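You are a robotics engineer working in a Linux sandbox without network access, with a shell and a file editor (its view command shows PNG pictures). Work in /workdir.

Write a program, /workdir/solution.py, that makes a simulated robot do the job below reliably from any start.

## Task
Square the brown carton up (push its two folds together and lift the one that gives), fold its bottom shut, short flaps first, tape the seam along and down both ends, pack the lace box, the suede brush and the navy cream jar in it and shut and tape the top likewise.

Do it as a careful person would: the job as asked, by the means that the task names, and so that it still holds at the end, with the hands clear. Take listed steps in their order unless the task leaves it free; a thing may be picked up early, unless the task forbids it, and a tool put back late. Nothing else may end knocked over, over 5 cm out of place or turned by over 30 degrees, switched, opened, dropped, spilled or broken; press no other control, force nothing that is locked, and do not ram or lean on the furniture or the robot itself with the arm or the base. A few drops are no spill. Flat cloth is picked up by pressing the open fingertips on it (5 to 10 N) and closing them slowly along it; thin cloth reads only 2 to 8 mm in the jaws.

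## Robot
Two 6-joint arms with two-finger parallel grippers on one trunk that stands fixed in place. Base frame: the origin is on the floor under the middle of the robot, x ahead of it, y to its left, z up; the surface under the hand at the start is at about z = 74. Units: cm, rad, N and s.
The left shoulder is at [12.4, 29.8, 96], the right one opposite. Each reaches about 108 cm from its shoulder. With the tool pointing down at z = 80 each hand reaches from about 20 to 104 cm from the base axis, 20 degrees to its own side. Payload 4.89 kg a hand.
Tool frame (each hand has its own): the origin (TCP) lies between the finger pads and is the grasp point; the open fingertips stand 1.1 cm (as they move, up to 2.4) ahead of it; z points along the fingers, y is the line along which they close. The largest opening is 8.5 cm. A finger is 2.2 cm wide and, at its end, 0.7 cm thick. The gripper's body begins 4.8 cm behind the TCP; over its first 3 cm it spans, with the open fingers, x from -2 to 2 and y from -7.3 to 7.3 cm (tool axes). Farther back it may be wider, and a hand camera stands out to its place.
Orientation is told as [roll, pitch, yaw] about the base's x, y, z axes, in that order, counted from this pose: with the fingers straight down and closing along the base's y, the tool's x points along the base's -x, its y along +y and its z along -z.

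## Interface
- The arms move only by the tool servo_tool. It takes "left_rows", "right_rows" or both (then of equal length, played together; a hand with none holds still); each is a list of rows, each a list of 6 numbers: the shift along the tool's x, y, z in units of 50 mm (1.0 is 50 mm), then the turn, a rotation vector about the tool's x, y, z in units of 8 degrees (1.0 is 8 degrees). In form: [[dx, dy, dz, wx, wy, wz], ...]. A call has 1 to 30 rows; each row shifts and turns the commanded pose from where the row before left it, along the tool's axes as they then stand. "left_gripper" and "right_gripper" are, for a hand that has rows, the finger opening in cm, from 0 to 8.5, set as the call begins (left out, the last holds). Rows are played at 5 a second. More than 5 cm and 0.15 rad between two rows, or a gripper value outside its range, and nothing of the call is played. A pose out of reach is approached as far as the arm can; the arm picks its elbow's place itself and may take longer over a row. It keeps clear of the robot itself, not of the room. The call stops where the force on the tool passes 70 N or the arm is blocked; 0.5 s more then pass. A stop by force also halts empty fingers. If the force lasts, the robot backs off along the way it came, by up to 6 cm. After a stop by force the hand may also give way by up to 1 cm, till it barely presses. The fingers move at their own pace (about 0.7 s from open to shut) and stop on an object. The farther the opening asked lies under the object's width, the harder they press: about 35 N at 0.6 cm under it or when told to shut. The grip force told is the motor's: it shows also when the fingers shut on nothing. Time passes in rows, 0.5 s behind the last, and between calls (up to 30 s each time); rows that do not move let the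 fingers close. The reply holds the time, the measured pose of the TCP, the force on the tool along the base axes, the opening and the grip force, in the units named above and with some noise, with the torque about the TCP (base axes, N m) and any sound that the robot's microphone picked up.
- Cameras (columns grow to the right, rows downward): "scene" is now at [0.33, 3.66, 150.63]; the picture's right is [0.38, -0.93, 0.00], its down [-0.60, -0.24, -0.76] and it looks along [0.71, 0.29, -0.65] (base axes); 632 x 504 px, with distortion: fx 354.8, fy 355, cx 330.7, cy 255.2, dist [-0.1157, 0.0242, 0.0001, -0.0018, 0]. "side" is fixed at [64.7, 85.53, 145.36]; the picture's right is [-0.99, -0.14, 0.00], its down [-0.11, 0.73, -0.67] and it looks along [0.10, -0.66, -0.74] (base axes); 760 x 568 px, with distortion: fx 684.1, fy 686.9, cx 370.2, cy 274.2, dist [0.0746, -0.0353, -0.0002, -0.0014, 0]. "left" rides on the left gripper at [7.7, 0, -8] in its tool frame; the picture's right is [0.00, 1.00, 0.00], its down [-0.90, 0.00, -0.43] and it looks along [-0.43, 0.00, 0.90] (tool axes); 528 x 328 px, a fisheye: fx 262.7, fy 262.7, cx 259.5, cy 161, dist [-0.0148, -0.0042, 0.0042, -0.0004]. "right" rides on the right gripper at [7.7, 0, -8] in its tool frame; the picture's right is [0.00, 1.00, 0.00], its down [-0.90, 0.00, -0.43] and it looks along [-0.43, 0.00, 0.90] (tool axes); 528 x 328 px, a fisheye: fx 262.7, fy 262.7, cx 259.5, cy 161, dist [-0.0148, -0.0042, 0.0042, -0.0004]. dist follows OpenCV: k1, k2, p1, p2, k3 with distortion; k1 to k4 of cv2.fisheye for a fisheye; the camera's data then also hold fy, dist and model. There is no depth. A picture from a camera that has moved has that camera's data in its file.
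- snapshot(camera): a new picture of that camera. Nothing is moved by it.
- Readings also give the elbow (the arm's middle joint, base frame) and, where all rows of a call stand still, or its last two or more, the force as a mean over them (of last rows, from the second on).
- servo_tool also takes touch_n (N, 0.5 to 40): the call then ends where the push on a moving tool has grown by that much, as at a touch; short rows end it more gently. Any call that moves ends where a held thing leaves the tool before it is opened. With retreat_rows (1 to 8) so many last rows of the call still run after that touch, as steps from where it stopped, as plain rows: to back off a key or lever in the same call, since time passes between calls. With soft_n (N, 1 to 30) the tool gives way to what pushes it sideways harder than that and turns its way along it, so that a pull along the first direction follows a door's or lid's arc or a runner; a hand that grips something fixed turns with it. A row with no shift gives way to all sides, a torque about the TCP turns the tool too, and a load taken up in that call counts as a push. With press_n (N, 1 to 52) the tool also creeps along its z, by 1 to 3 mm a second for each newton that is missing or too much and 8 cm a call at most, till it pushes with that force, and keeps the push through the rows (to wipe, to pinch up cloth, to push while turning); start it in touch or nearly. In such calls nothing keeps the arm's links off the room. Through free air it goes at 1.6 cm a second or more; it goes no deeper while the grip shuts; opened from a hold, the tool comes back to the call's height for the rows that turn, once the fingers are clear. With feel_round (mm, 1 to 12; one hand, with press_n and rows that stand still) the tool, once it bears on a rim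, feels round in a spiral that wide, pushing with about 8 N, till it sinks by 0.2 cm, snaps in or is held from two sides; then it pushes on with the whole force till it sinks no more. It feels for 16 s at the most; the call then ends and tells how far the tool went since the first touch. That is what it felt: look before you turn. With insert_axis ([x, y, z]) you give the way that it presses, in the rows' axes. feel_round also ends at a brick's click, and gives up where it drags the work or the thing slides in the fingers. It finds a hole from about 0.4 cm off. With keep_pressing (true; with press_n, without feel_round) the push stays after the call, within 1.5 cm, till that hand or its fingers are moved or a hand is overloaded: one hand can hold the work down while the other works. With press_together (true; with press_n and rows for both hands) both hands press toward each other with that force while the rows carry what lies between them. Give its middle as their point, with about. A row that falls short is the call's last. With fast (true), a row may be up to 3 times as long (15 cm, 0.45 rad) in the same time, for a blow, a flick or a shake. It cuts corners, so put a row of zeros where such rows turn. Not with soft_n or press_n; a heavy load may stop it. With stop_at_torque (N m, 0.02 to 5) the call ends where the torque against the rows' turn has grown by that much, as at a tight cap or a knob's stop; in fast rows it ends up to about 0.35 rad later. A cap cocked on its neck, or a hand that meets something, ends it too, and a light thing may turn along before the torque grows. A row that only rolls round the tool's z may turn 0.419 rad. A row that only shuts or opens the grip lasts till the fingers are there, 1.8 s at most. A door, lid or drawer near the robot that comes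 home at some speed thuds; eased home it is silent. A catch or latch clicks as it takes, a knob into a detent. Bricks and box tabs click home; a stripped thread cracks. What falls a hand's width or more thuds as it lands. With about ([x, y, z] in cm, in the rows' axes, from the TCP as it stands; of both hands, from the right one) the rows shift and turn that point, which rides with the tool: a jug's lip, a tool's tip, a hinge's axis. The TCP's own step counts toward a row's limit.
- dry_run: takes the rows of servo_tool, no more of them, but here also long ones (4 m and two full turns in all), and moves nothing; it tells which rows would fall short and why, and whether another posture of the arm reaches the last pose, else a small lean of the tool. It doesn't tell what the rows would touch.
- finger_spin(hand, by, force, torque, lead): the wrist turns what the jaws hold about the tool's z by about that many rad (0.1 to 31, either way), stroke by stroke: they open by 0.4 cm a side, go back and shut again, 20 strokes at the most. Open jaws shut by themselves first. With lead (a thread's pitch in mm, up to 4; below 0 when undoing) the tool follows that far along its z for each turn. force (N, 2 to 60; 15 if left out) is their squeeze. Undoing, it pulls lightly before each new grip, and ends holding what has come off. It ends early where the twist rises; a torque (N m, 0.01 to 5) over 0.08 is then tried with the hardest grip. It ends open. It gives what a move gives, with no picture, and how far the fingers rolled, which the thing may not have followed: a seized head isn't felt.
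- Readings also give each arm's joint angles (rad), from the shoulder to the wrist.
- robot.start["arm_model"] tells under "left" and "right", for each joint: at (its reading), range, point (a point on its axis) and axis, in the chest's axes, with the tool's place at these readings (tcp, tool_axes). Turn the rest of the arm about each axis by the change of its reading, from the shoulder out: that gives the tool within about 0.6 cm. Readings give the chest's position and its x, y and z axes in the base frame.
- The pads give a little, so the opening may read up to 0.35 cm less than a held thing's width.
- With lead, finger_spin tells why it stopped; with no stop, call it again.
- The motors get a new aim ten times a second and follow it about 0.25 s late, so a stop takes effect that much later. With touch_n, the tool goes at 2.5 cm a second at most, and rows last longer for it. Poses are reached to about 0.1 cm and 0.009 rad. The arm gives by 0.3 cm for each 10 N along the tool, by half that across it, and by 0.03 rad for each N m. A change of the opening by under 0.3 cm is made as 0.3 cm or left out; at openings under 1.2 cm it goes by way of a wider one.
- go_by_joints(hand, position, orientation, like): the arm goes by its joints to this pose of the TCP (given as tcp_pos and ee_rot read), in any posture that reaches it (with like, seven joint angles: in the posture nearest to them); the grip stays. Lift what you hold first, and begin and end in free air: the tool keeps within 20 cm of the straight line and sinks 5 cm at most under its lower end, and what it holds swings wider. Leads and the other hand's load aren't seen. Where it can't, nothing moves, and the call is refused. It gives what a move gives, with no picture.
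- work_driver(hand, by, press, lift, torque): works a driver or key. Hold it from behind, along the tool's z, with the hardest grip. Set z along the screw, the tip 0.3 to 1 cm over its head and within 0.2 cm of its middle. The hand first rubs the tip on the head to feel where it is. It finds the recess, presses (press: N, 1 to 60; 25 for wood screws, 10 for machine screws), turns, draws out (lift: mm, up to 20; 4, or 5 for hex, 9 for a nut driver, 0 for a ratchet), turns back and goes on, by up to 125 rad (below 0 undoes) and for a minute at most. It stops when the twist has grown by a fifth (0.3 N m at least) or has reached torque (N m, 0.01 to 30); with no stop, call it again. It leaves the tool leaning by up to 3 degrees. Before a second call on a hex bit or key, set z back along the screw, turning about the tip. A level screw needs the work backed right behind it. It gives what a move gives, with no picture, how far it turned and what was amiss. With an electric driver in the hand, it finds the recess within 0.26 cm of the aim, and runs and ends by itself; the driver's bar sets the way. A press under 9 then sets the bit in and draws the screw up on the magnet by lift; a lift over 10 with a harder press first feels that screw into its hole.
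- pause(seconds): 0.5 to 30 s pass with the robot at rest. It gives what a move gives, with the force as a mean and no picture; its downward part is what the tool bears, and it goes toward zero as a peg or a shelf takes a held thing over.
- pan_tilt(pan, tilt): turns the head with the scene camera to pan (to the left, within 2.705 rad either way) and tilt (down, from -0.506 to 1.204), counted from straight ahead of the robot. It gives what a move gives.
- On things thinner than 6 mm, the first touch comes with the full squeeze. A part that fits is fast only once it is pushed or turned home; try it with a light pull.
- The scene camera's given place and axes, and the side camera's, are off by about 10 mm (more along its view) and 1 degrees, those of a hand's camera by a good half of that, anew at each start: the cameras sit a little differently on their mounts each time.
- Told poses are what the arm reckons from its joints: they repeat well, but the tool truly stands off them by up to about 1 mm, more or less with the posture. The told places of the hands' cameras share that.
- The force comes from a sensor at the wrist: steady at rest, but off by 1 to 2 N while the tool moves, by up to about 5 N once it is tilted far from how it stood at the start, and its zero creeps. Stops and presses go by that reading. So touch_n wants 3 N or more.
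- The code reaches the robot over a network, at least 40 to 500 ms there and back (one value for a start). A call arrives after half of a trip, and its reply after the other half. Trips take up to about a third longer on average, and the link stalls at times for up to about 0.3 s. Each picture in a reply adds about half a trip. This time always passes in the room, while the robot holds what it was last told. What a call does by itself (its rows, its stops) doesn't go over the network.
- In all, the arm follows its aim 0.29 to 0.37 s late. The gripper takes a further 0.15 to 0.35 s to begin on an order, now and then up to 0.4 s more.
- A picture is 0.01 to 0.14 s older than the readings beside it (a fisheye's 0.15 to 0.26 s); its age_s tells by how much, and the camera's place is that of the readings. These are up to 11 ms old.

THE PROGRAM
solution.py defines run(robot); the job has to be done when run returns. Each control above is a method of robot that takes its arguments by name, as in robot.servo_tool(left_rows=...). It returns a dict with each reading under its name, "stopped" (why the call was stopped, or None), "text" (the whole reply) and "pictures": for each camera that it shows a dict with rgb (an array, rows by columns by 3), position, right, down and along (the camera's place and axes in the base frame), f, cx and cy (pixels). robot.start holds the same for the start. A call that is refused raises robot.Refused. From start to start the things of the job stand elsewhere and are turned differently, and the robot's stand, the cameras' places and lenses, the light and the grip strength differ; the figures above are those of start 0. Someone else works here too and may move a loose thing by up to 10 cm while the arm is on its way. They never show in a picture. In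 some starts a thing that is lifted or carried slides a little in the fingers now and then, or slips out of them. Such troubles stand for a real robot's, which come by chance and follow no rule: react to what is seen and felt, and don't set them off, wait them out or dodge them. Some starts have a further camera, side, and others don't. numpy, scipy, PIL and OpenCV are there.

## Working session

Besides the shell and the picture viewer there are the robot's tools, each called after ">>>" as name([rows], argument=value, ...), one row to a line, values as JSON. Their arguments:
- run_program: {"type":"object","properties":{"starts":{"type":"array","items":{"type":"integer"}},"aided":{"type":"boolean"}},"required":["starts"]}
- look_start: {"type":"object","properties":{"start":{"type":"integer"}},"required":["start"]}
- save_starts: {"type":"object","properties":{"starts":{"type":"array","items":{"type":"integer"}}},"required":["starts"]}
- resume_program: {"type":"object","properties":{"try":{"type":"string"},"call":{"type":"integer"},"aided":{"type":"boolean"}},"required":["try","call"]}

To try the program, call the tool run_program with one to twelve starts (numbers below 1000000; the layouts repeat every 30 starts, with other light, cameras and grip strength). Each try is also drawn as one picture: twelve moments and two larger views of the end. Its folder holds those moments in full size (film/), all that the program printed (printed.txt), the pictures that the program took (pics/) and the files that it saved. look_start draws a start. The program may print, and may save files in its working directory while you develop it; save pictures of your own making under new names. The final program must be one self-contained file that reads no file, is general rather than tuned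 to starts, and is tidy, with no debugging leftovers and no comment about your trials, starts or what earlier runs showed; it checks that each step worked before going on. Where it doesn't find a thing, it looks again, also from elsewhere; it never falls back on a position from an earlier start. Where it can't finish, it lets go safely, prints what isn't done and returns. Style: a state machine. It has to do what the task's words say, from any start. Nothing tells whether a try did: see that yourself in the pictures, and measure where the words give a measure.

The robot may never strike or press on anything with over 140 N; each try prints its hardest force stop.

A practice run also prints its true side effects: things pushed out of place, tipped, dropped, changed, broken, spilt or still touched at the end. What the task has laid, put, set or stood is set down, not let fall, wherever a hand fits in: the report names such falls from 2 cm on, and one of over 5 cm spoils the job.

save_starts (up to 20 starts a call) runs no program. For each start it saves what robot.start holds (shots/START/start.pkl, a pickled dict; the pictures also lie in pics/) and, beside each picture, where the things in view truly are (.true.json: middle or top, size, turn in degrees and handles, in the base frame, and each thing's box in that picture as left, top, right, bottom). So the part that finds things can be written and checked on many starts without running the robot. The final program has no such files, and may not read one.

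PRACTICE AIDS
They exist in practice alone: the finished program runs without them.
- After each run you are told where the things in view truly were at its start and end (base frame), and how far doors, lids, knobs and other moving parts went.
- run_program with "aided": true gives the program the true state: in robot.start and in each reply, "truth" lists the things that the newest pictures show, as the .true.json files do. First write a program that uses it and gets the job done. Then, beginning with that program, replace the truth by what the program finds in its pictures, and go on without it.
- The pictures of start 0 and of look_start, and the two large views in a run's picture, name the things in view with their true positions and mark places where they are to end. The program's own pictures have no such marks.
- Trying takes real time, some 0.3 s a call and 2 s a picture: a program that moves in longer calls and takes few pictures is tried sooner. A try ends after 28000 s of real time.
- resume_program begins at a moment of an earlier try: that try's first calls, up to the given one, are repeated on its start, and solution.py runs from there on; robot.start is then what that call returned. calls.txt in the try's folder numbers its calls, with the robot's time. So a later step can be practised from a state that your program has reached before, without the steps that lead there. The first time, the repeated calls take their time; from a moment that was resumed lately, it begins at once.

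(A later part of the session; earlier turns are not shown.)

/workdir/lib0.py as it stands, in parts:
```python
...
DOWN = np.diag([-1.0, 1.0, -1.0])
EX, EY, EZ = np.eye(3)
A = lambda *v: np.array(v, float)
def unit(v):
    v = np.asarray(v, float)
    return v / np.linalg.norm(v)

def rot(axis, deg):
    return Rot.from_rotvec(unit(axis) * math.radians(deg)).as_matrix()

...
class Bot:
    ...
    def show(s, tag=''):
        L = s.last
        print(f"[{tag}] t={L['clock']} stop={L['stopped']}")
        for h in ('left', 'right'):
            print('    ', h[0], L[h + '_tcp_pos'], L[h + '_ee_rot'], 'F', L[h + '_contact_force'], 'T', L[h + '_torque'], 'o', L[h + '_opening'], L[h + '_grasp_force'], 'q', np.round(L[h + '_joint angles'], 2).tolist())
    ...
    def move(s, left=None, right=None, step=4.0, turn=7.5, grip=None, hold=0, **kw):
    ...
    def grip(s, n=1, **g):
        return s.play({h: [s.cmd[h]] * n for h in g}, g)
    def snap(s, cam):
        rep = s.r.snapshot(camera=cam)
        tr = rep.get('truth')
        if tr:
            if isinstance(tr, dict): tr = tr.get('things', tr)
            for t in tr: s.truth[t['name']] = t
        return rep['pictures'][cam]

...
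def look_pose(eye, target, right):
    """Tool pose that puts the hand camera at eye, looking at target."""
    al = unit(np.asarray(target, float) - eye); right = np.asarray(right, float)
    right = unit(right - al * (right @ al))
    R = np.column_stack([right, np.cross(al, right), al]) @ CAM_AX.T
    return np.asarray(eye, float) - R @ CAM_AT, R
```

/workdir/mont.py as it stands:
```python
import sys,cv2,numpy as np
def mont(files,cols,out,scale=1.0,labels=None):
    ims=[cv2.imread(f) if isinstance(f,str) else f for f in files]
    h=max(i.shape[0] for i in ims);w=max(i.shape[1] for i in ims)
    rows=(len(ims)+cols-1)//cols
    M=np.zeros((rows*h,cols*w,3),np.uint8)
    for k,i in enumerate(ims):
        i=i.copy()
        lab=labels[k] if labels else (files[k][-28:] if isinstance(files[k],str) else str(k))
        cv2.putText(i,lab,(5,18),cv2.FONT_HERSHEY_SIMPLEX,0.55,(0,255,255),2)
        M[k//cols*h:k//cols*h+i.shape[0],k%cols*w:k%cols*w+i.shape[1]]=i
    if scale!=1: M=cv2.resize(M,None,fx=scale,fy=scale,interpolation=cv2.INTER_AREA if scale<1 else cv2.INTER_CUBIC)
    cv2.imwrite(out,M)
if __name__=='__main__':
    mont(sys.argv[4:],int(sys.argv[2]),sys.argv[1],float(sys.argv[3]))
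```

View /workdir/tmp/m1.png

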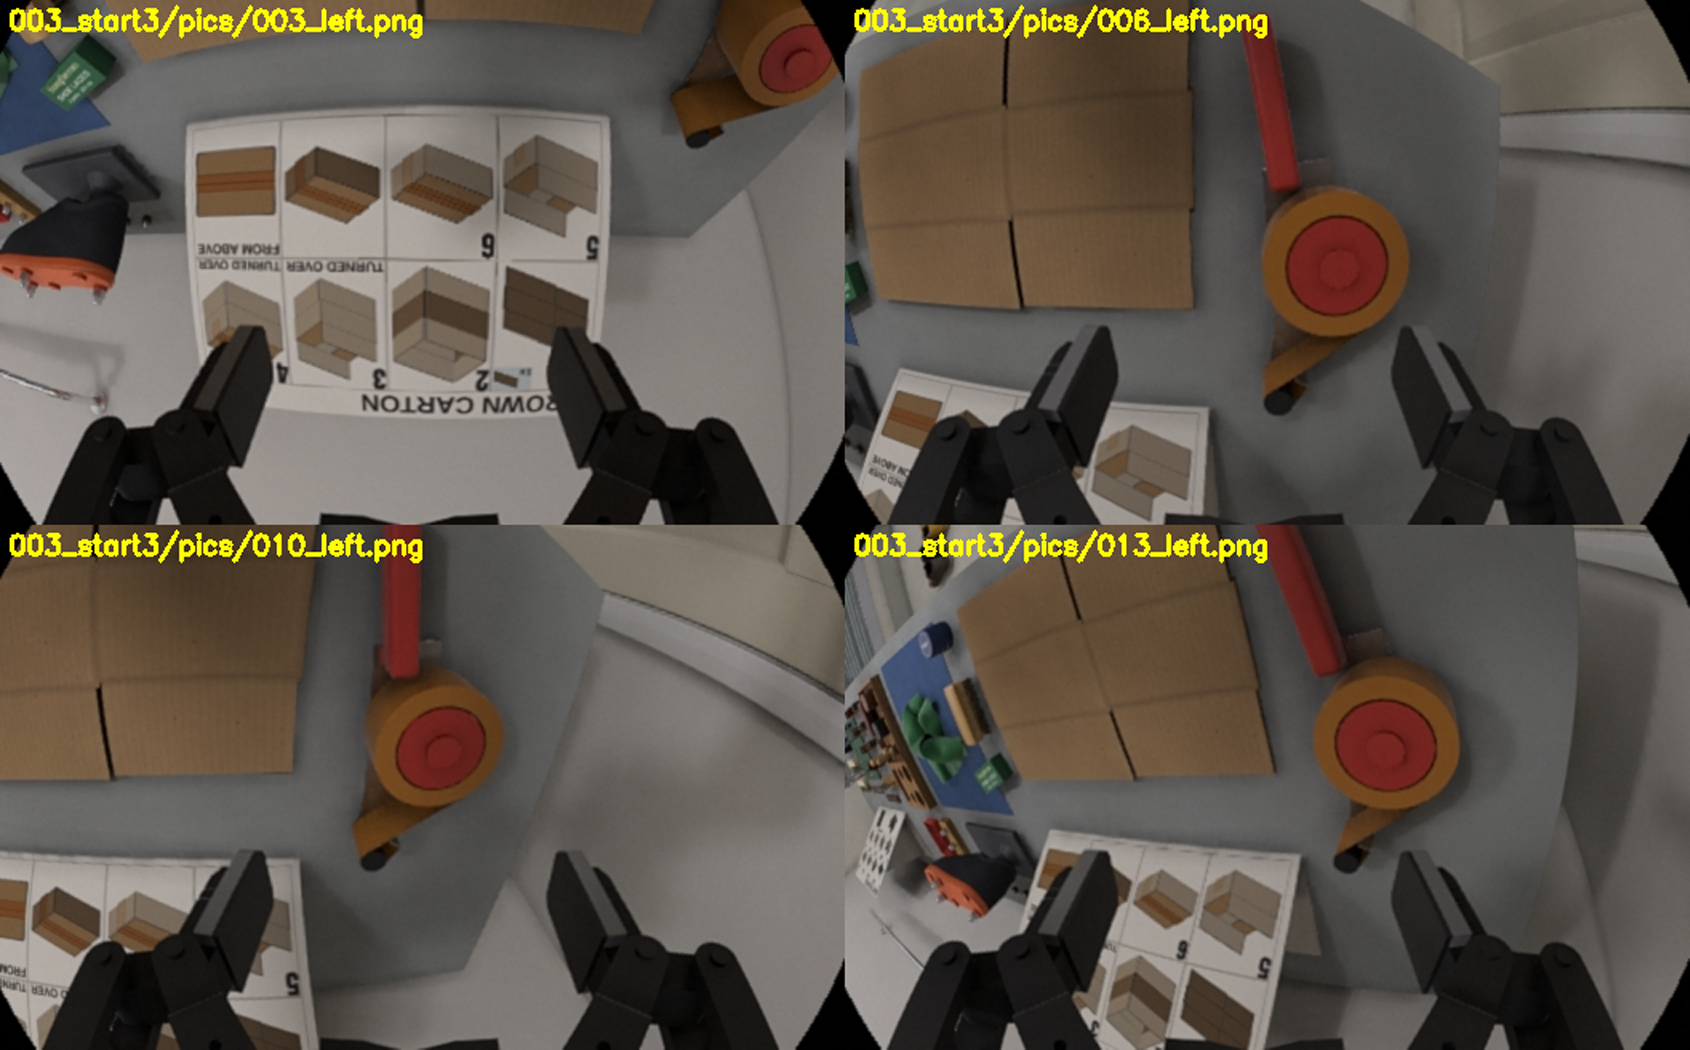

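```bash
cd /workdir; python3 - <<'E'
import cv2
im=cv2.imread('runs/003_start3/pics/003_left.png')[60:270,105:395][::-1,::-1]
cv2.imwrite('tmp/m1.png',cv2.resize(im,None,fx=4,fy=4,interpolation=cv2.INTER_CUBIC))
E
cat > kin.py <<'E'
class Arm:
    """Forward and inverse kinematics from the robot's arm model."""
    JOINTS = [0, 1, 3, 4, 5, 6]
    def __init__(s, start, hand):
        m = start['arm_model'][hand]; J = s.JOINTS
        s.q0 = np.array(m['at'])[J]; s.lim = np.array(m['range'])[J]
        s.pt = np.array(m['point'])[J] + np.array(start['chest position'])
        s.ax = np.array([unit(a) for a in np.array(m['axis'])[J]])
        s.tcp = np.array(m['tcp']) + np.array(start['chest position'])
        u, _, vt = np.linalg.svd(np.array(m['tool_axes']).T); s.R = u @ vt
    def fk(s, q):
        R = np.eye(3); t = np.zeros(3); P = []; W = []
        for i in range(6):
            P.append(R @ s.pt[i] + t); W.append(R @ s.ax[i])
            Ri = cv2.Rodrigues(s.ax[i] * (q[i] - s.q0[i]))[0]
            t = t + R @ (s.pt[i] - Ri @ s.pt[i]); R = R @ Ri
        return R @ s.tcp + t, R @ s.R, np.array(P), np.array(W)
    def ik(s, p, R, q):
        q = np.array(q, float)
        for _ in range(40):
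            p0, R0, P, W = s.fk(q)
            e = np.r_[p - p0, 30 * cv2.Rodrigues(R @ R0.T)[0].ravel()]
            if np.linalg.norm(e) < 0.02: break
            J = np.vstack([np.cross(W, p0 - P).T, 30 * W.T])
            d = np.linalg.solve(J.T @ J + 1.0 * np.eye(6), J.T @ e)
            q = np.clip(q + d * min(1, 0.4 / np.abs(d).max()), s.lim[:, 0], s.lim[:, 1])
        return q, np.linalg.norm(e)
E
cat > off.py <<'E'
import pickle,sys
exec(open('/workdir/lib0.py').read()); exec(open('/workdir/kin.py').read())
np.set_printoptions(precision=2,suppress=True,linewidth=160)
S=pickle.load(open('/workdir/shots/3/start.pkl','rb'))
ARM={h:Arm(S,h) for h in('left','right')}
def reach(h,p,R,q=None,verbose=True):
    a=ARM[h]; q=a.q0.copy() if q is None else q
    p0,R0,_,_=a.fk(q); w=Rot.from_matrix(R@R0.T).as_rotvec()
    for k in range(1,11):
        q,e=a.ik(p0+(np.asarray(p)-p0)*k/10,Rot.from_rotvec(w*k/10).as_matrix()@R0,q)
    P=a.fk(q)[2]
    if verbose: print(h,np.round(p,1),'err %.2f'%e,'q',q,'elbow',P[2],'w1',P[3],'w2',P[4],'w3',P[5])
    return q,e
E
python3 - <<'E'
exec(open('off.py').read())
for y in (10,30,50,60):
  for x in (80,90,95,100):
    reach('left',A(x,y,77),DOWN)
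for y in (0,20,40,50):
  for x in (70,80,90,100):
    reach('right',A(x,y,77),DOWN)
E
```

```text
left [80. 10. 77.] err 0.00 q [0.24 0.97 1.1  2.07 1.57 0.24] elbow [ 39.91  32.95 119.98] w1 [ 73.33  24.72 101.2 ] w2 [ 70.29  12.39 101.2 ] w3 [80.  10.  91.2]
left [90. 10. 77.] err 0.00 q [0.21 1.26 0.51 1.77 1.57 0.21] elbow [ 45.4   32.71 109.  ] w1 [ 82.93  24.53 101.2 ] w2 [ 80.23  12.13 101.2 ] w3 [90.  10.  91.2]
left [95. 10. 77.] err 6.12 q [0.2  1.69 0.03 1.32 1.57 0.2 ] elbow [47.23 32.89 91.03] w1 [85.2  25.14 85.1 ] w2 [82.67 12.7  85.1 ] w3 [87.89 11.61 72.01]
left [100.  10.  77.] err 45.01 q [0.19 1.78 0.03 0.99 1.57 0.19] elbow [46.72 33.47 87.25] w1 [84.1  26.27 77.85] w2 [81.7  13.81 77.86] w3 [81.19 13.86 63.72]
left [80. 30. 77.] err 0.00 q [-0.02  0.85  1.34  2.19  1.57 -0.02] elbow [ 37.93  41.91 124.07] w1 [ 69.77  42.5  101.2 ] w2 [ 70.    29.81 101.2 ] w3 [80.  30.  91.2]
left [90. 30. 77.] err 0.00 q [-0.02  1.08  0.88  1.96  1.57 -0.02] elbow [ 43.5   41.93 116.02] w1 [ 79.79  42.52 101.2 ] w2 [ 80.    29.83 101.2 ] w3 [90.  30.  91.2]
left [95. 30. 77.] err 0.00 q [-0.02  1.26  0.52  1.78  1.57 -0.02] elbow [ 46.42  41.94 109.17] w1 [ 84.81  42.53 101.2 ] w2 [ 85.    29.84 101.2 ] w3 [95.  30.  91.2]
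left [100.  30.  77.] err 7.63 q [-0.02  1.69  0.03  1.31  1.57 -0.02] elbow [48.21 42.02 90.9 ] w1 [86.94 42.66 84.84] w2 [87.15 29.97 84.84] w3 [92.33 30.02 71.68]
left [80. 50. 77.] err 0.00 q [-0.29  0.84  1.37  2.2   1.57 -0.29] elbow [ 36.51  50.33 124.4 ] w1 [ 66.8   59.32 101.2 ] w2 [ 70.42  47.15 101.2 ] w3 [80.01 50.   91.2 ]
left [90. 50. 77.] err 0.00 q [-0.25  1.07  0.91  1.97  1.57 -0.25] elbow [ 42.2   50.69 116.53] w1 [ 77.13  59.77 101.2 ] w2 [ 80.32  47.48 101.2 ] w3 [90.  50.  91.2]
left [95. 50. 77.] err 0.00 q [-0.24  1.24  0.56  1.8   1.57 -0.24] elbow [ 45.16  50.87 109.99] w1 [ 82.27  59.95 101.2 ] w2 [ 85.29  47.62 101.2 ] w3 [95.01 50.   91.2 ]
left [100.  50.  77.] err 3.89 q [-0.23  1.68  0.03  1.34  1.57 -0.23] elbow [47.29 50.93 91.15] w1 [85.05 59.74 85.32] w2 [87.93 47.37 85.32] w3 [93.33 48.6  72.31]
left [80. 60. 77.] err 0.00 q [-0.42  0.87  1.3   2.17  1.57 -0.42] elbow [ 36.1   54.51 123.29] w1 [ 65.73  67.58 101.2 ] w2 [ 70.85  55.96 101.2 ] w3 [80.  60.  91.2]
left [90. 60. 77.] err 0.01 q [-0.37  1.11  0.82  1.93  1.57 -0.37] elbow [ 41.81  55.04 114.85] w1 [ 76.1   68.25 101.2 ] w2 [ 80.66  56.4  101.2 ] w3 [90.  60.  91.2]
left [95. 60. 77.] err 0.00 q [-0.35  1.31  0.41  1.72  1.57 -0.35] elbow [ 44.83  55.33 107.07] w1 [ 81.28  68.52 101.2 ] w2 [ 85.6   56.59 101.2 ] w3 [95.  60.  91.2]
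left [100.  60.  77.] err 14.34 q [-0.33  1.71  0.03  1.26  1.57 -0.33] elbow [46.03 55.05 90.02] w1 [82.53 67.61 83.15] w2 [86.66 55.61 83.15] w3 [90.63 56.94 69.65]
right [70.  0. 77.] err 0.00 q [0.4  0.88 1.28 2.16 1.57 0.4 ] elbow [ 35.88 -28.44 123.03] w1 [ 65.81 -15.61 101.2 ] w2 [ 60.81  -3.93 101.2 ] w3 [70.01  0.   91.21]
right [80.  0. 77.] err 0.00 q [0.36 1.09 0.87 1.95 1.57 0.36] elbow [ 41.   -28.16 115.78] w1 [ 75.09 -15.4  101.2 ] w2 [ 70.63  -3.5  101.2 ] w3 [80.    0.   91.21]
right [90.  0. 77.] err 4.53 q [0.32 1.65 0.03 1.37 1.57 0.32] elbow [ 46.01 -28.06  92.43] w1 [ 82.98 -15.86  87.78] w2 [79.   -3.79 87.78] w3 [85.01 -1.79 75.14]
right [100.   0.  77.] err 86.30 q [ 0.28  0.87  2.07 -1.15  1.55  0.31] elbow [ 37.11 -32.28 123.29] w1 [ 44.37 -30.18  84.82] w2 [ 40.84 -17.97  84.82] w3 [ 43.12 -17.13  98.75]
right [70. 20. 77.] err 0.01 q [0.62 1.22 0.59 1.81 1.57 0.62] elbow [ 38.17 -18.25 110.44] w1 [ 69.21   3.85 101.2 ] w2 [ 61.85  14.2  101.2 ] w3 [70.   20.   91.21]
right [80. 20. 77.] err 33.20 q [0.56 1.6  0.03 1.3  1.57 0.56] elbow [ 41.69 -18.93  94.62] w1 [74.89  1.76 92.  ] w2 [68.17 12.55 92.  ] w3 [73.36 15.8  79.25]
right [90. 20. 77.] err 87.48 q [ 0.5   0.88  2.06 -1.15  1.56  0.51] elbow [ 34.28 -25.63 123.2 ] w1 [ 41.37 -21.72  84.83] w2 [ 35.24 -10.6   84.83] w3 [37.14 -9.42 98.8 ]
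right [100.  20.  77.] err 90.48 q [ 0.46  1.01  1.85 -1.15  1.57  0.47] elbow [ 37.85 -25.31 118.68] w1 [ 47.64 -20.42  81.03] w2 [41.97 -9.06 81.03] w3 [43.02 -8.53 95.12]
right [70. 40. 77.] err 87.34 q [ 0.79  0.88  2.06 -1.15  1.59  0.76] elbow [ 28.54 -18.38 123.22] w1 [ 34.23 -12.67  84.85] w2 [25.22 -3.71 84.85] w3 [26.94 -2.26 98.81]
right [80. 40. 77.] err 89.66 q [ 0.71  0.97  1.91 -1.15  1.56  0.71] elbow [ 32.12 -18.54 119.97] w1 [ 39.82 -11.9   82.11] w2 [31.52 -2.28 82.11] w3 [32.56 -1.24 96.17]
right [90. 40. 77.] err 92.35 q [ 0.66  1.09  1.72 -1.15  1.56  0.67] elbow [ 35.49 -18.46 115.58] w1 [ 45.56 -10.72  78.49] w2 [37.81 -0.65 78.49] w3 [38.16 -0.26 92.62]
right [100.  40.  77.] err 95.63 q [ 0.61  1.24  1.49 -1.15  1.57  0.62] elbow [ 38.62 -18.44 109.74] w1 [51.49 -9.48 73.81] w2 [44.23  0.95 73.81] w3 [43.7   0.59 87.93]
right [70. 50. 77.] err 90.25 q [ 0.84  1.    1.87 -1.15  1.55  0.84] elbow [ 29.38 -14.98 119.04] w1 [36.56 -7.   81.33] w2 [27.11  1.5  81.33] w3 [27.83  2.53 95.41]
right [80. 50. 77.] err 92.62 q [ 0.77  1.1   1.7  -1.15  1.56  0.79] elbow [ 32.66 -14.96 115.12] w1 [41.91 -5.91 78.11] w2 [33.03  3.17 78.11] w3 [33.23  3.57 92.24]
right [90. 50. 77.] err 95.55 q [ 0.72  1.24  1.49 -1.15  1.57  0.74] elbow [ 35.73 -14.96 109.89] w1 [47.45 -4.66 73.92] w2 [39.07  4.89 73.92] w3 [38.6   4.49 88.04]
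right [100.  50.  77.] err 99.35 q [ 0.67  1.42  1.22 -1.15  1.57  0.68] elbow [ 38.47 -15.32 102.48] w1 [53.3  -3.53 68.16] w2 [45.4   6.41 68.16] w3 [43.87  5.21 82.16]
```

View /workdir/tmp/m1.png

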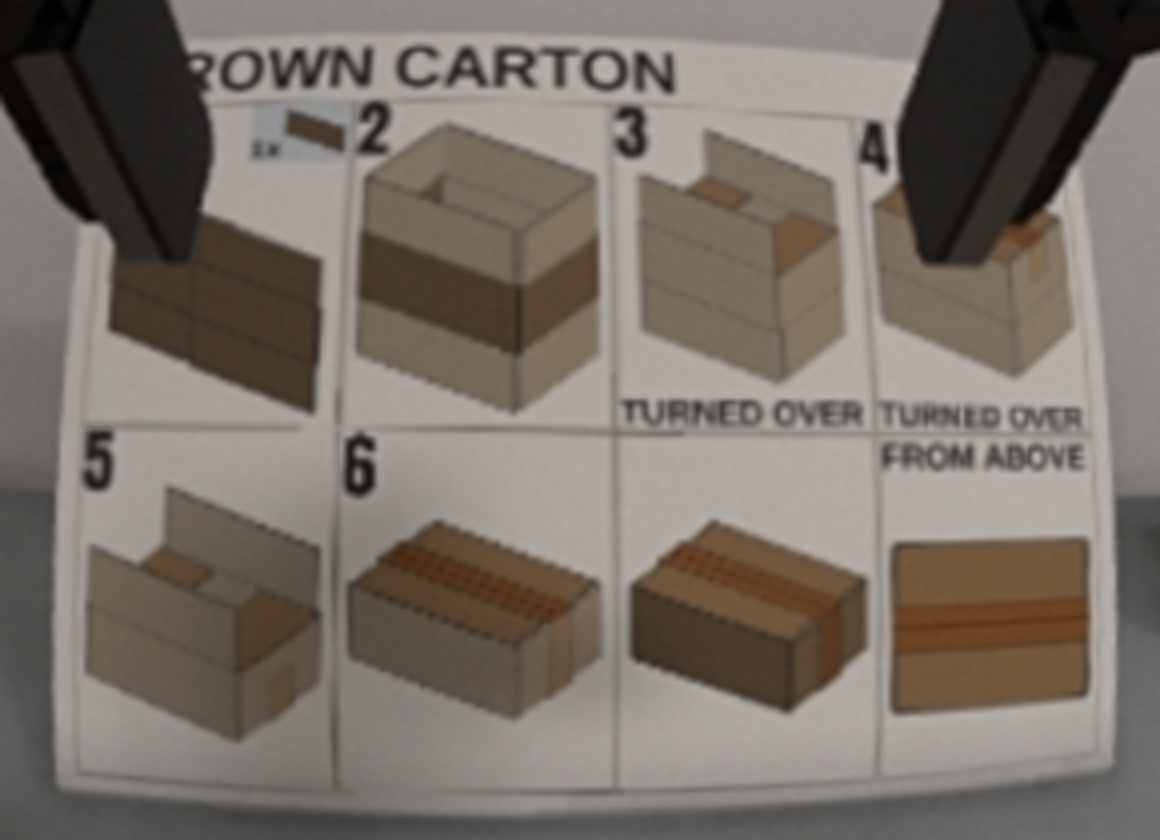

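```bash
cd /workdir; cat > cam.py <<'E'
class View:
    """A picture with its camera model."""
    def __init__(s, pic):
        s.rgb = np.asarray(pic['rgb']); s.pos = np.array(pic['position'], float)
        u, _, vt = np.linalg.svd(np.column_stack([pic['right'], pic['down'], pic['along']]).astype(float))
        s.R = u @ vt
        s.f = A(pic['f'], pic.get('fy', pic['f'])); s.c = A(pic['cx'], pic['cy'])
        s.k = np.array(pic.get('dist', np.zeros(5)), float); s.fish = pic.get('model') == 'fisheye'
    def project(s, P):
        X = (np.asarray(P, float) - s.pos) @ s.R; k = s.k
        if s.fish:
            r = np.hypot(X[..., 0], X[..., 1]) + 1e-9; t = np.arctan2(r, X[..., 2]); t2 = t * t
            d = X[..., :2] * (t * (1 + t2 * (k[0] + t2 * (k[1] + t2 * (k[2] + t2 * k[3])))) / r)[..., None]
            bad = t > 1.3
        else:
            z = np.maximum(X[..., 2], 1e-6); x = X[..., 0] / z; y = X[..., 1] / z; r2 = x * x + y * y
            g = 1 + r2 * (k[0] + r2 * (k[1] + r2 * k[4]))
            d = np.stack([x * g + 2 * k[2] * x * y + k[3] * (r2 + 2 * x * x), y * g + k[2] * (r2 + 2 * y * y) + 2 * k[3] * x * y], -1)
            bad = r2 > 2.2
        return np.where(bad[..., None], -1e3, d * s.f + s.c)
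    def rays(s, uv):
        uv = np.asarray(uv, float); K = np.array([[s.f[0], 0, s.c[0]], [0, s.f[1], s.c[1]], [0, 0, 1]])
        pts = uv.reshape(-1, 1, 2)
        n = (cv2.fisheye.undistortPoints(pts, K, s.k[:4]) if s.fish else cv2.undistortPoints(pts, K, s.k)).reshape(-1, 2)
        d = np.c_[n, np.ones(len(n))] @ s.R.T
        return (d / np.linalg.norm(d, axis=1, keepdims=True)).reshape(uv.shape[:-1] + (3,))
    def on_plane(s, uv, z):
        d = s.rays(uv)
        return s.pos + d * ((z - s.pos[2]) / d[..., 2])[..., None]
    def sample(s, P):
        uv = s.project(P).astype(np.float32)
        return cv2.remap(s.rgb, uv[..., 0], uv[..., 1], cv2.INTER_LINEAR, borderValue=0)
E
cat >> off.py <<'E'
exec(open('/workdir/cam.py').read())
import json,glob
from mont import mont
def load(f):
    f=f.replace('.png','').replace('.json','')
    d=json.load(open(f+'.json')); d['rgb']=cv2.imread(f+'.png')[...,::-1].copy(); return View(d)
def ortho(v,o,ex,ey,xr,yr,res=0.05,grid=5):
    xs=np.arange(xr[0],xr[1],res); ys=np.arange(yr[1],yr[0],-res)
    P=np.asarray(o,float)+xs[None,:,None]*np.asarray(ex)+ys[:,None,None]*np.asarray(ey)
    im=v.sample(P)[...,::-1].copy()
    if grid:
        for x in np.arange(np.ceil(xr[0]/grid)*grid,xr[1],grid):
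            c=int((x-xr[0])/res); im[::4,c]=(255,255,0); cv2.putText(im,'%g'%x,(c+2,im.shape[0]-4),0,0.4,(255,255,0))
        for y in np.arange(np.ceil(yr[0]/grid)*grid,yr[1],grid):
            c=min(int((yr[1]-y)/res),im.shape[0]-1); im[c,::4]=(255,255,0); cv2.putText(im,'%g'%y,(2,c-2),0,0.4,(255,255,0))
    return im
E
python3 - <<'E'
exec(open('off.py').read())
G=rot(EZ,10); ims=[]
for f in ('006','013'):
    v=load(f'runs/003_start3/pics/{f}_left')
    for z in (74.1,79.4):
        ims.append(ortho(v,A(87.2,57.4,z),G[:,0],G[:,1],(-17,18),(-9,9),0.045,2))
mont(ims,2,'tmp/m1.png')
E
```

```text
(no output)
```

View /workdir/tmp/m1.png

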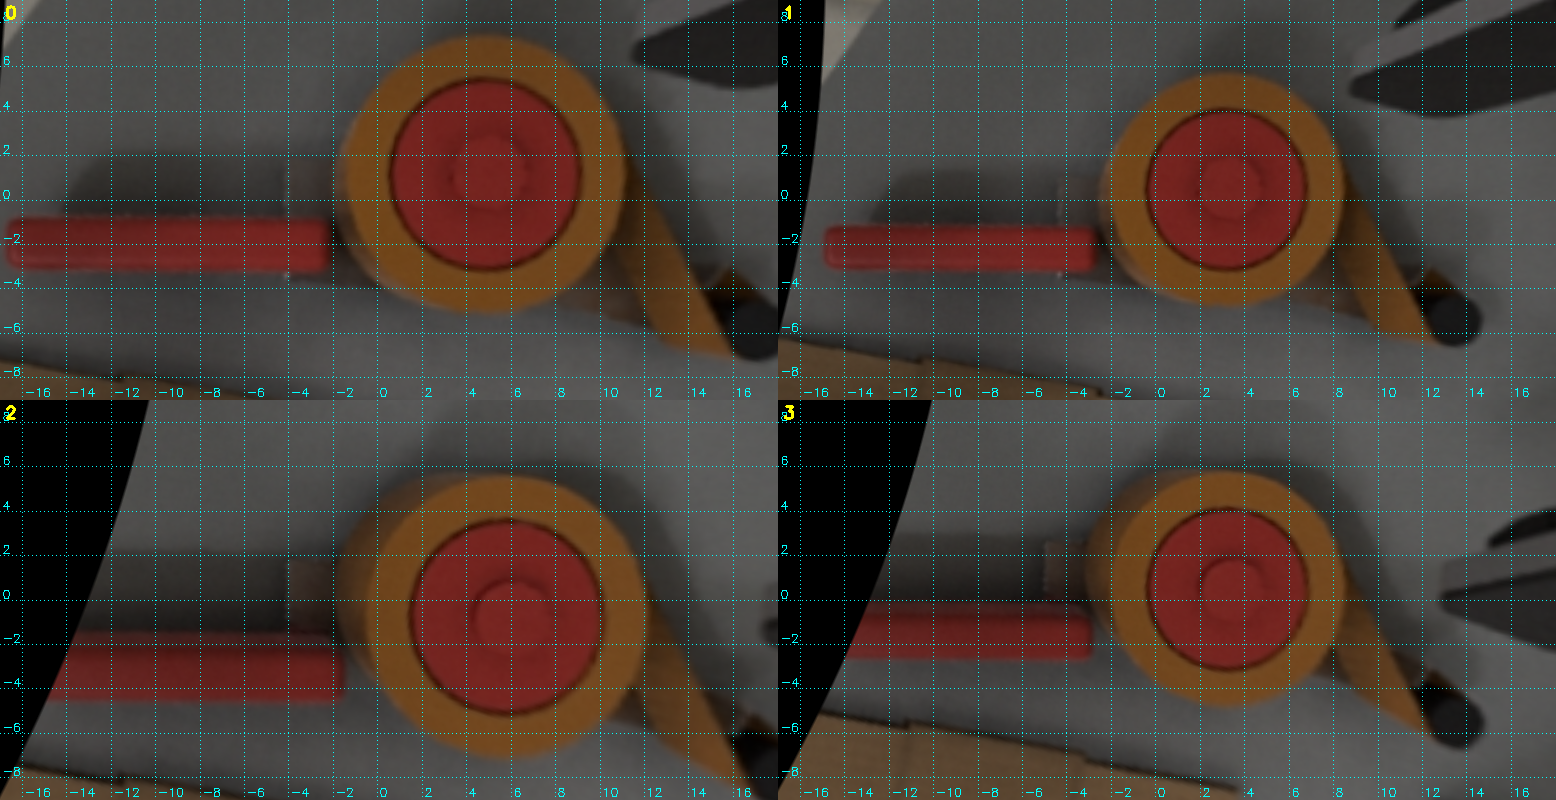

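```bash
cd /workdir; cat >> lib0.py <<'E'

import builtins
_LOG = open('log.txt', 'w')
def print(*a):
    builtins.print(*a, file=_LOG); _LOG.flush()
np.set_printoptions(precision=2, suppress=True, linewidth=200)
E
cat > e1.py <<'E'
def run(robot):
    b = Bot(robot)
    G=rot(EZ,10); c=A(87.2,57.4,76.9)
    hp=c+G@A(-5.8,-1.8,0)
    R=G@DOWN
    b.move(left=[(A(70,50,100),R),(hp+A(0,0,8),R)],grip={'left':6})
    b.move(left=(hp,R),step=2); b.show('at')
    b.grip(left=0); b.show('grip')
    b.move(left=(hp+A(0,0,12),R),step=2,hold=3); b.show('lift'); b.snap('left')
    # roller in tool frame
    rl=R.T@(G@A(14.15+5.8,-5.05+1.8,0))
    R2=rot(EZ,-45)@DOWN
    P=A(75,12,95)
    b.move(left=(P-R2@rl,R2),hold=3); b.show('show')
    b.snap('side')
    b.move(right=look_pose(P+A(-3,-4,15),P,A(-1,1,0))); b.show('r1'); b.snap('right')
    b.move(right=look_pose(P+A(0,-13,8),P,A(-1,0,0))); b.show('r2'); b.snap('right')
    R2=rot(EZ,-120)@DOWN
    b.move(left=(P-R2@rl,R2),hold=3); b.show('show');b.snap('right')
    b.snap('side')
    R2=rot(EZ,-150)@DOWN
    b.move(left=(P-R2@rl,R2),hold=3); b.show('show');b.snap('right')
E
cat lib0.py e1.py > solution.py
```

```text
(no output)
```

>>> run_program(starts=[3])

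```text
start 3: the program ran to its end; ended at 29 s after 16 calls; force stops 0; side effects: tape gun is still touched; picture: runs/004_start3/film.png
truly, at the start (base frame, cm): brown carton middle [82.3, 36.0, 74.2], turned -90.0 degrees; lace box middle [94.8, -1.2, 75.4], turned 107.0 degrees; brown carton inside top [77.9, 36.0, 82.8], turned -90.0 degrees; suede brush middle [83.3, 1.3, 76.0], turned -2.0 degrees; navy cream jar middle [70.8, -0.4, 76.1], turned 89.0 degrees; brown carton left bottom flap middle [73.3, 39.5, 74.9], turned to 0.0 degrees (shut 90.0, open 0.0); brown carton front bottom flap middle [72.9, 36.0, 74.2], turned to 0.0 degrees (shut 90.0, open 0.0); brown carton left wall middle [82.3, 39.5, 74.9], turned to 2.0 degrees (shut 90.0, open 0.0); brown carton back bottom flap middle [72.9, 19.0, 75.2], turned to 0.0 degrees (shut 90.0, open 0.0); brown carton right bottom flap middle [73.3, 15.5, 74.5], turned to -0.0 degrees (shut 90.0, open 0.0); red tape gun middle [87.2, 57.4, 76.9], turned 10.0 degrees; brown carton left top flap middle [91.3, 39.5, 74.9], turned to 0.0 degrees (shut 90.0, open 0.0); brown carton back wall middle [82.3, 19.0, 75.2], turned to 178.0 degrees (shut 90.0, open 0.0)
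truly, at the end (base frame, cm): brown carton middle [82.3, 36.0, 74.2], turned -90.0 degrees; lace box middle [94.8, -1.2, 75.4], turned 107.0 degrees; brown carton inside top [77.9, 36.0, 82.8], turned -90.0 degrees; suede brush middle [83.3, 1.3, 76.0], turned -2.0 degrees; navy cream jar middle [70.8, -0.4, 76.1], turned 89.0 degrees; red tape gun middle [89.2, 15.8, 95.0], turned -145.0 degrees; brown carton back top flap middle [91.7, 19.0, 75.2], turned to 0.0 degrees (shut 90.0, open 0.0); brown carton right top flap middle [91.3, 15.5, 74.5], turned to -0.0 degrees (shut 90.0, open 0.0); brown carton back wall middle [82.3, 19.0, 75.2], turned to 178.0 degrees (shut 90.0, open 0.0); brown carton right wall middle [82.3, 15.4, 74.5], turned to 2.0 degrees (shut 90.0, open 0.0); brown carton front top flap middle [91.7, 36.0, 74.2], turned to 0.0 degrees (shut 90.0, open 0.0); leaflet middle [115.7, 27.5, 87.3], turned -90.0 degrees; brown carton left top flap middle [91.3, 39.5, 74.9], turned to 0.0 degrees (shut 90.0, open 0.0); brown carton back bottom flap middle [72.9, 19.0, 75.2], turned to 0.0 degrees (shut 90.0, open 0.0); brown carton right bottom flap middle [73.3, 15.5, 74.5], turned to -0.0 degrees (shut 90.0, open 0.0); brown carton left wall middle [82.3, 39.5, 74.9], turned to 2.0 degrees (shut 90.0, open 0.0)
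truly, parts that move: brown carton left bottom flap turns from 90 (shut) to 0 (open) degrees: 0 at the start, 0 to 0 on the way, 0 at the end; brown carton front bottom flap turns from 90 (shut) to 0 (open) degrees: 0 at the start, 0 to 0 on the way, 0 at the end; brown carton left wall turns from 90 (shut) to 0 (open) degrees: 2 at the start, 2 to 2 on the way, 2 at the end; brown carton back bottom flap turns from 90 (shut) to 0 (open) degrees: 0 at the start, 0 to 0 on the way, 0 at the end; brown carton right bottom flap turns from 90 (shut) to 0 (open) degrees: -0 at the start, -0 to -0 on the way, -0 at the end; brown carton left top flap turns from 90 (shut) to 0 (open) degrees: 0 at the start, 0 to 0 on the way, 0 at the end; brown carton back wall turns from 90 (shut) to 0 (open) degrees: 178 at the start, 178 to 178 on the way, 178 at the end; brown carton front top flap turns from 90 (shut) to 0 (open) degrees: 0 at the start, 0 to 0 on the way, 0 at the end
```

```bash
cd /workdir; ls runs/004_start3 runs/004_start3/pics | grep -v json | tr '\n' ' '; grep -v '^     r' runs/004_start3/log.txt | cut -c1-150; python3 mont.py tmp/m1.png 2 1.5 $(ls runs/004_start3/pics/*right.png | tail -4)
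```

```text
runs/004_start3: calls.txt film film.png log.txt pics printed.txt solution.py  runs/004_start3/pics: 000_left.png 000_right.png 000_scene.png 000_side.png 006_left.png 009_side.png 011_right.png 014_right.png 016_right.png 017_side.png 020_right.png [at] t=4.6 stop=None
     l [81.81, 54.64, 76.88] [0.0, 0.0, 0.173] F [-0.5, 0.8, 0.2] T [-0.09, -0.07, -0.01] o 6.05 0.0 q [-0.34, 0.89, 0.0, 1.27, 2.16, 1.57, -0.17]
[grip] t=6.6 stop=None
     l [81.8, 54.63, 76.88] [-0.002, 0.0, 0.175] F [0.7, -0.3, 0.4] T [-0.04, 0.22, -0.04] o 2.16 41.0 q [-0.34, 0.89, 0.0, 1.27, 2.16, 1.57, -0.17]
[lift] t=9.6 stop=None
     l [81.77, 54.6, 88.83] [0.003, 0.004, 0.173] F [-0.3, 0.2, -4.0] T [-0.18, 0.29, -0.01] o 2.16 40.6 q [-0.34, 0.75, 0.0, 1.18, 1.93, 1.57, -0.17]
[show] t=13.7 stop=None
     l [63.2, 28.44, 94.99] [0.0, 0.005, -0.785] F [-0.4, 0.5, -4.3] T [0.12, 0.26, -0.01] o 2.16 40.9 q [0.0, 0.29, 0.0, 1.74, 2.03, 1.57, -0.78]
[r1] t=17.1 stop=None
     l [63.19, 28.47, 94.95] [0.0, 0.003, -0.784] F [-0.5, 0.1, -4.1] T [0.19, 0.23, 0.02] o 2.16 41.0 q [0.0, 0.29, 0.0, 1.74, 2.03, 1.57, -0.78]
[r2] t=20.4 stop=None
     l [63.2, 28.45, 94.95] [0.0, 0.003, -0.786] F [-0.1, 0.2, -4.4] T [0.16, 0.31, 0.0] o 2.16 40.5 q [0.0, 0.29, 0.0, 1.74, 2.03, 1.57, -0.78]
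[show] t=24.8 stop=None
     l [87.83, 27.73, 94.95] [0.003, 0.002, -2.095] F [-0.9, 0.4, -4.4] T [0.29, -0.21, -0.02] o 2.16 40.5 q [0.01, 0.88, 0.0, 0.78, 1.67, 1.57, -2.08
[show] t=28.3 stop=None
     l [93.01, 20.54, 95.01] [0.007, 0.007, -2.534] F [-0.2, 0.2, -4.3] T [0.24, -0.24, 0.01] o 2.2 40.3 q [0.09, 1.27, 0.0, 0.03, 1.31, 1.57, -2.44]
```

View /workdir/tmp/m1.png

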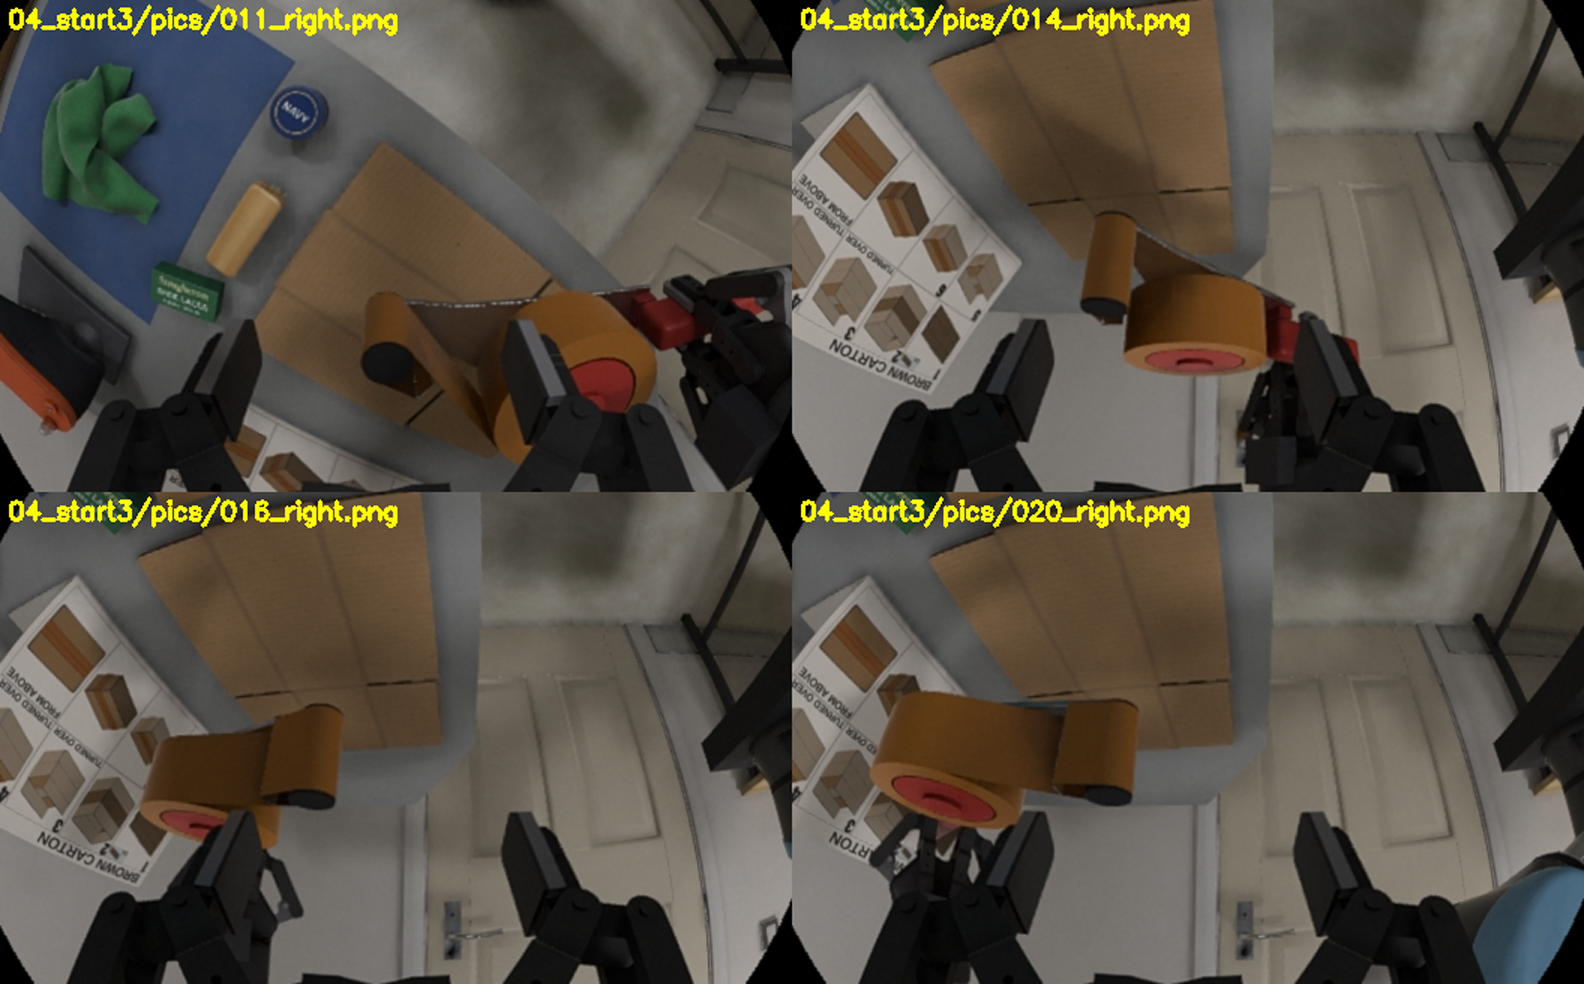

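```bash
cd /workdir; python3 - <<'E'
exec(open('off.py').read())
def crop(f,x0,y0,x1,y1,s): 
    im=cv2.imread(f)[y0:y1,x0:x1]
    im=(255*(im/255.)**0.6).astype(np.uint8)
    return cv2.resize(im,None,fx=s,fy=s,interpolation=cv2.INTER_CUBIC)
d='runs/004_start3/pics/'
G=rot(EZ,-45); v=load(d+'011_right')
o=ortho(v,A(75,12,97.4),G[:,0],G[:,1],(-5,4),(-3,6),0.018,1); o=(255*(o/255.)**0.6).astype(np.uint8)
mont([crop(d+'011_right.png',225,180,325,280,5),o,crop('shots/7/pics/000_side.png',50,365,130,445,6)],3,'tmp/m1.png')
E
```

```text
(no output)
```

View /workdir/tmp/m1.png

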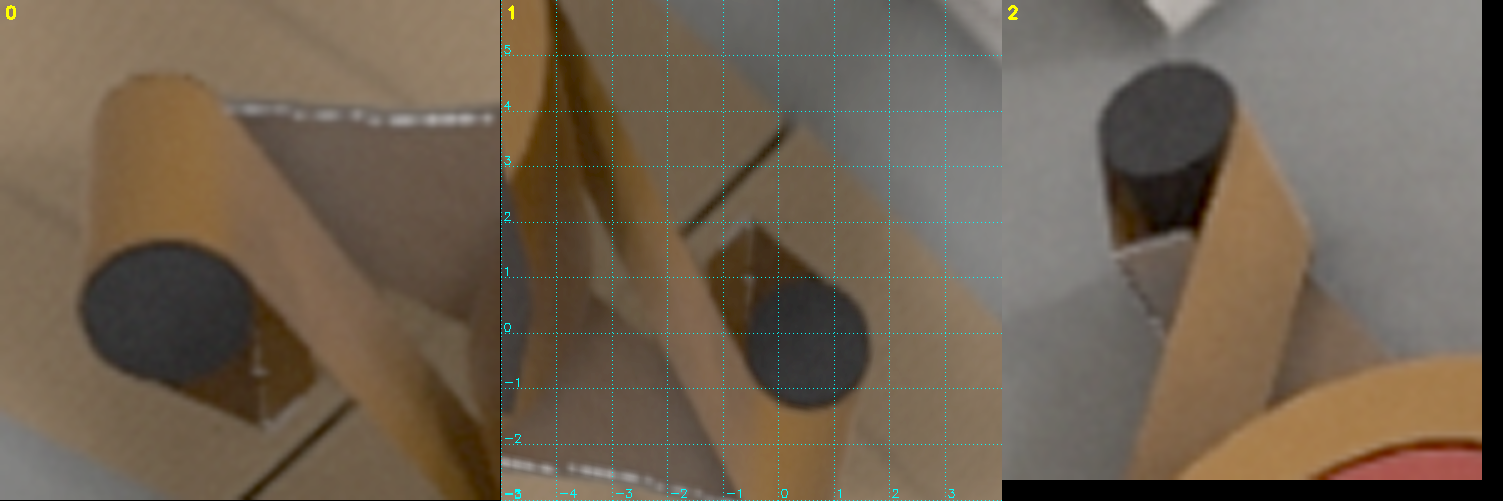

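```bash
cd /workdir; cat > e1.py <<'E'
RL=A(19.95,-3.25,0)
def gunpose(P,beta,u=EY):
    g=-EZ*math.cos(math.radians(beta))-u*math.sin(math.radians(beta)); n=np.cross(EZ,u)
    Gf=np.column_stack([g,np.cross(n,g),n])
    return (np.asarray(P)-Gf@RL, Gf@DOWN)
def one(b,tag,h='left'):
    L=b.last; print(tag,L['clock'],L[h+'_tcp_pos'],'F',L[h+'_contact_force'],'T',L[h+'_torque'],L[h+'_opening'],L['stopped'],[l for l in L['text'].split('\n') if 'sound' in l or 'heard' in l])
def run(robot):
    b = Bot(robot)
    G=rot(EZ,10); c=A(87.2,57.4,76.9)
    hp=c+G@A(-5.8,-1.8,0)
    R=G@DOWN
    b.move(left=[(A(70,50,100),R),(hp+A(0,0,8),R)],grip={'left':6})
    b.move(left=(hp,R),step=2)
    b.grip(left=0)
    b.move(left=(hp+A(0,0,25),R),step=3)
    RR=rot(EZ,45)@rot(EY,-35)@DOWN
    b.move(left=gunpose(A(86,22,82),30),right=(A(72,11,82),RR),grip={'right':0},hold=3); b.show('pre'); b.snap('side')
    b.move(right=(A(72,11,74),RR),touch_n=12,step=1); b.show('hold')
    b.move(left=gunpose(A(86,22,75),30),touch_n=4,step=0.4); one(b,'touch'); print(b.last['text'])
    p,R=b.cmd['left']; z=(p+R@DOWN.T@RL)[2]; print('z',z)
    b.snap('side')
    for y in (23,24,26,30,34):
        b.move(left=gunpose(A(86,y,z),30),step=1,hold=3); one(b,y)
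    b.snap('side'); b.snap('left')
    b.move(left=gunpose(A(86,38,z+3),30),step=1,hold=3); one(b,'up'); b.snap('side')
    for be in (0,-15,-25,-35,-45,-55):
        b.move(left=gunpose(A(86,38,z+8),be),step=2,hold=3); one(b,be)
        if be in(-25,-55): b.snap('side')
    b.move(left=gunpose(A(86,42,z+10),-55),step=1,hold=3); one(b,'pull');b.snap('side')
E
cat lib0.py e1.py > solution.py
```

```text
(no output)
```

>>> run_program(starts=[3])

```text
start 3: the program ran to its end; ended at 54 s after 28 calls; force stops 0; side effects: carton back bottom is still touched; tape gun is still touched; picture: runs/005_start3/film.png
truly, at the start (base frame, cm): brown carton middle [82.3, 36.0, 74.2], turned -90.0 degrees; lace box middle [94.8, -1.2, 75.4], turned 107.0 degrees; brown carton inside top [77.9, 36.0, 82.8], turned -90.0 degrees; suede brush middle [83.3, 1.3, 76.0], turned -2.0 degrees; navy cream jar middle [70.8, -0.4, 76.1], turned 89.0 degrees; brown carton left bottom flap middle [73.3, 39.5, 74.9], turned to 0.0 degrees (shut 90.0, open 0.0); brown carton front bottom flap middle [72.9, 36.0, 74.2], turned to 0.0 degrees (shut 90.0, open 0.0); brown carton left wall middle [82.3, 39.5, 74.9], turned to 2.0 degrees (shut 90.0, open 0.0); brown carton back bottom flap middle [72.9, 19.0, 75.2], turned to 0.0 degrees (shut 90.0, open 0.0); brown carton right bottom flap middle [73.3, 15.5, 74.5], turned to -0.0 degrees (shut 90.0, open 0.0); red tape gun middle [87.2, 57.4, 76.9], turned 10.0 degrees; brown carton left top flap middle [91.3, 39.5, 74.9], turned to 0.0 degrees (shut 90.0, open 0.0); brown carton back wall middle [82.3, 19.0, 75.2], turned to 178.0 degrees (shut 90.0, open 0.0)
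truly, at the end (base frame, cm): brown carton middle [82.3, 36.0, 74.6], turned -90.0 degrees; lace box middle [94.8, -1.2, 75.4], turned 107.0 degrees; brown carton inside top [77.9, 35.7, 83.3], turned -90.0 degrees; suede brush middle [83.3, 1.3, 76.0], turned -2.0 degrees; navy cream jar middle [70.8, -0.4, 76.1], turned 89.0 degrees; brown carton right bottom flap middle [73.3, 15.5, 74.2], turned to -0.0 degrees (shut 90.0, open 0.0); brown carton back bottom flap middle [72.9, 19.0, 75.0], turned to 0.4 degrees (shut 90.0, open 0.0); red tape gun middle [86.2, 33.5, 94.7], turned -74.0 degrees; brown carton right wall middle [82.3, 15.4, 74.2], turned to 2.0 degrees (shut 90.0, open 0.0); brown carton back wall middle [82.3, 19.0, 75.0], turned to 178.0 degrees (shut 90.0, open 0.0); brown carton right top flap middle [91.3, 15.5, 74.2], turned to 0.0 degrees (shut 90.0, open 0.0); brown carton back top flap middle [91.7, 18.9, 75.0], turned to 0.0 degrees (shut 90.0, open 0.0); brown carton front bottom flap middle [72.9, 36.0, 74.6], turned to -0.0 degrees (shut 90.0, open 0.0); brown carton left wall middle [82.3, 39.5, 75.4], turned to 2.0 degrees (shut 90.0, open 0.0); brown carton left top flap middle [91.3, 39.4, 75.4], turned to 0.0 degrees (shut 90.0, open 0.0); brown carton front top flap middle [91.7, 36.0, 74.6], turned to -0.0 degrees (shut 90.0, open 0.0)
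truly, parts that move: brown carton left bottom flap turns from 90 (shut) to 0 (open) degrees: 0 at the start, 0 to 0 on the way, 0 at the end; brown carton front bottom flap turns from 90 (shut) to 0 (open) degrees: 0 at the start, 0 to 0 on the way, -0 at the end; brown carton left wall turns from 90 (shut) to 0 (open) degrees: 2 at the start, 2 to 2 on the way, 2 at the end; brown carton back bottom flap turns from 90 (shut) to 0 (open) degrees: 0 at the start, 0 to 0.4 on the way, 0.4 at the end; brown carton right bottom flap turns from 90 (shut) to 0 (open) degrees: -0 at the start, -0 to -0 on the way, -0 at the end; brown carton left top flap turns from 90 (shut) to 0 (open) degrees: 0 at the start, 0 to 0 on the way, 0 at the end; brown carton back wall turns from 90 (shut) to 0 (open) degrees: 178 at the start, 178 to 178 on the way, 178 at the end; brown carton front top flap turns from 90 (shut) to 0 (open) degrees: 0 at the start, 0 to 0 on the way, -0 at the end
```

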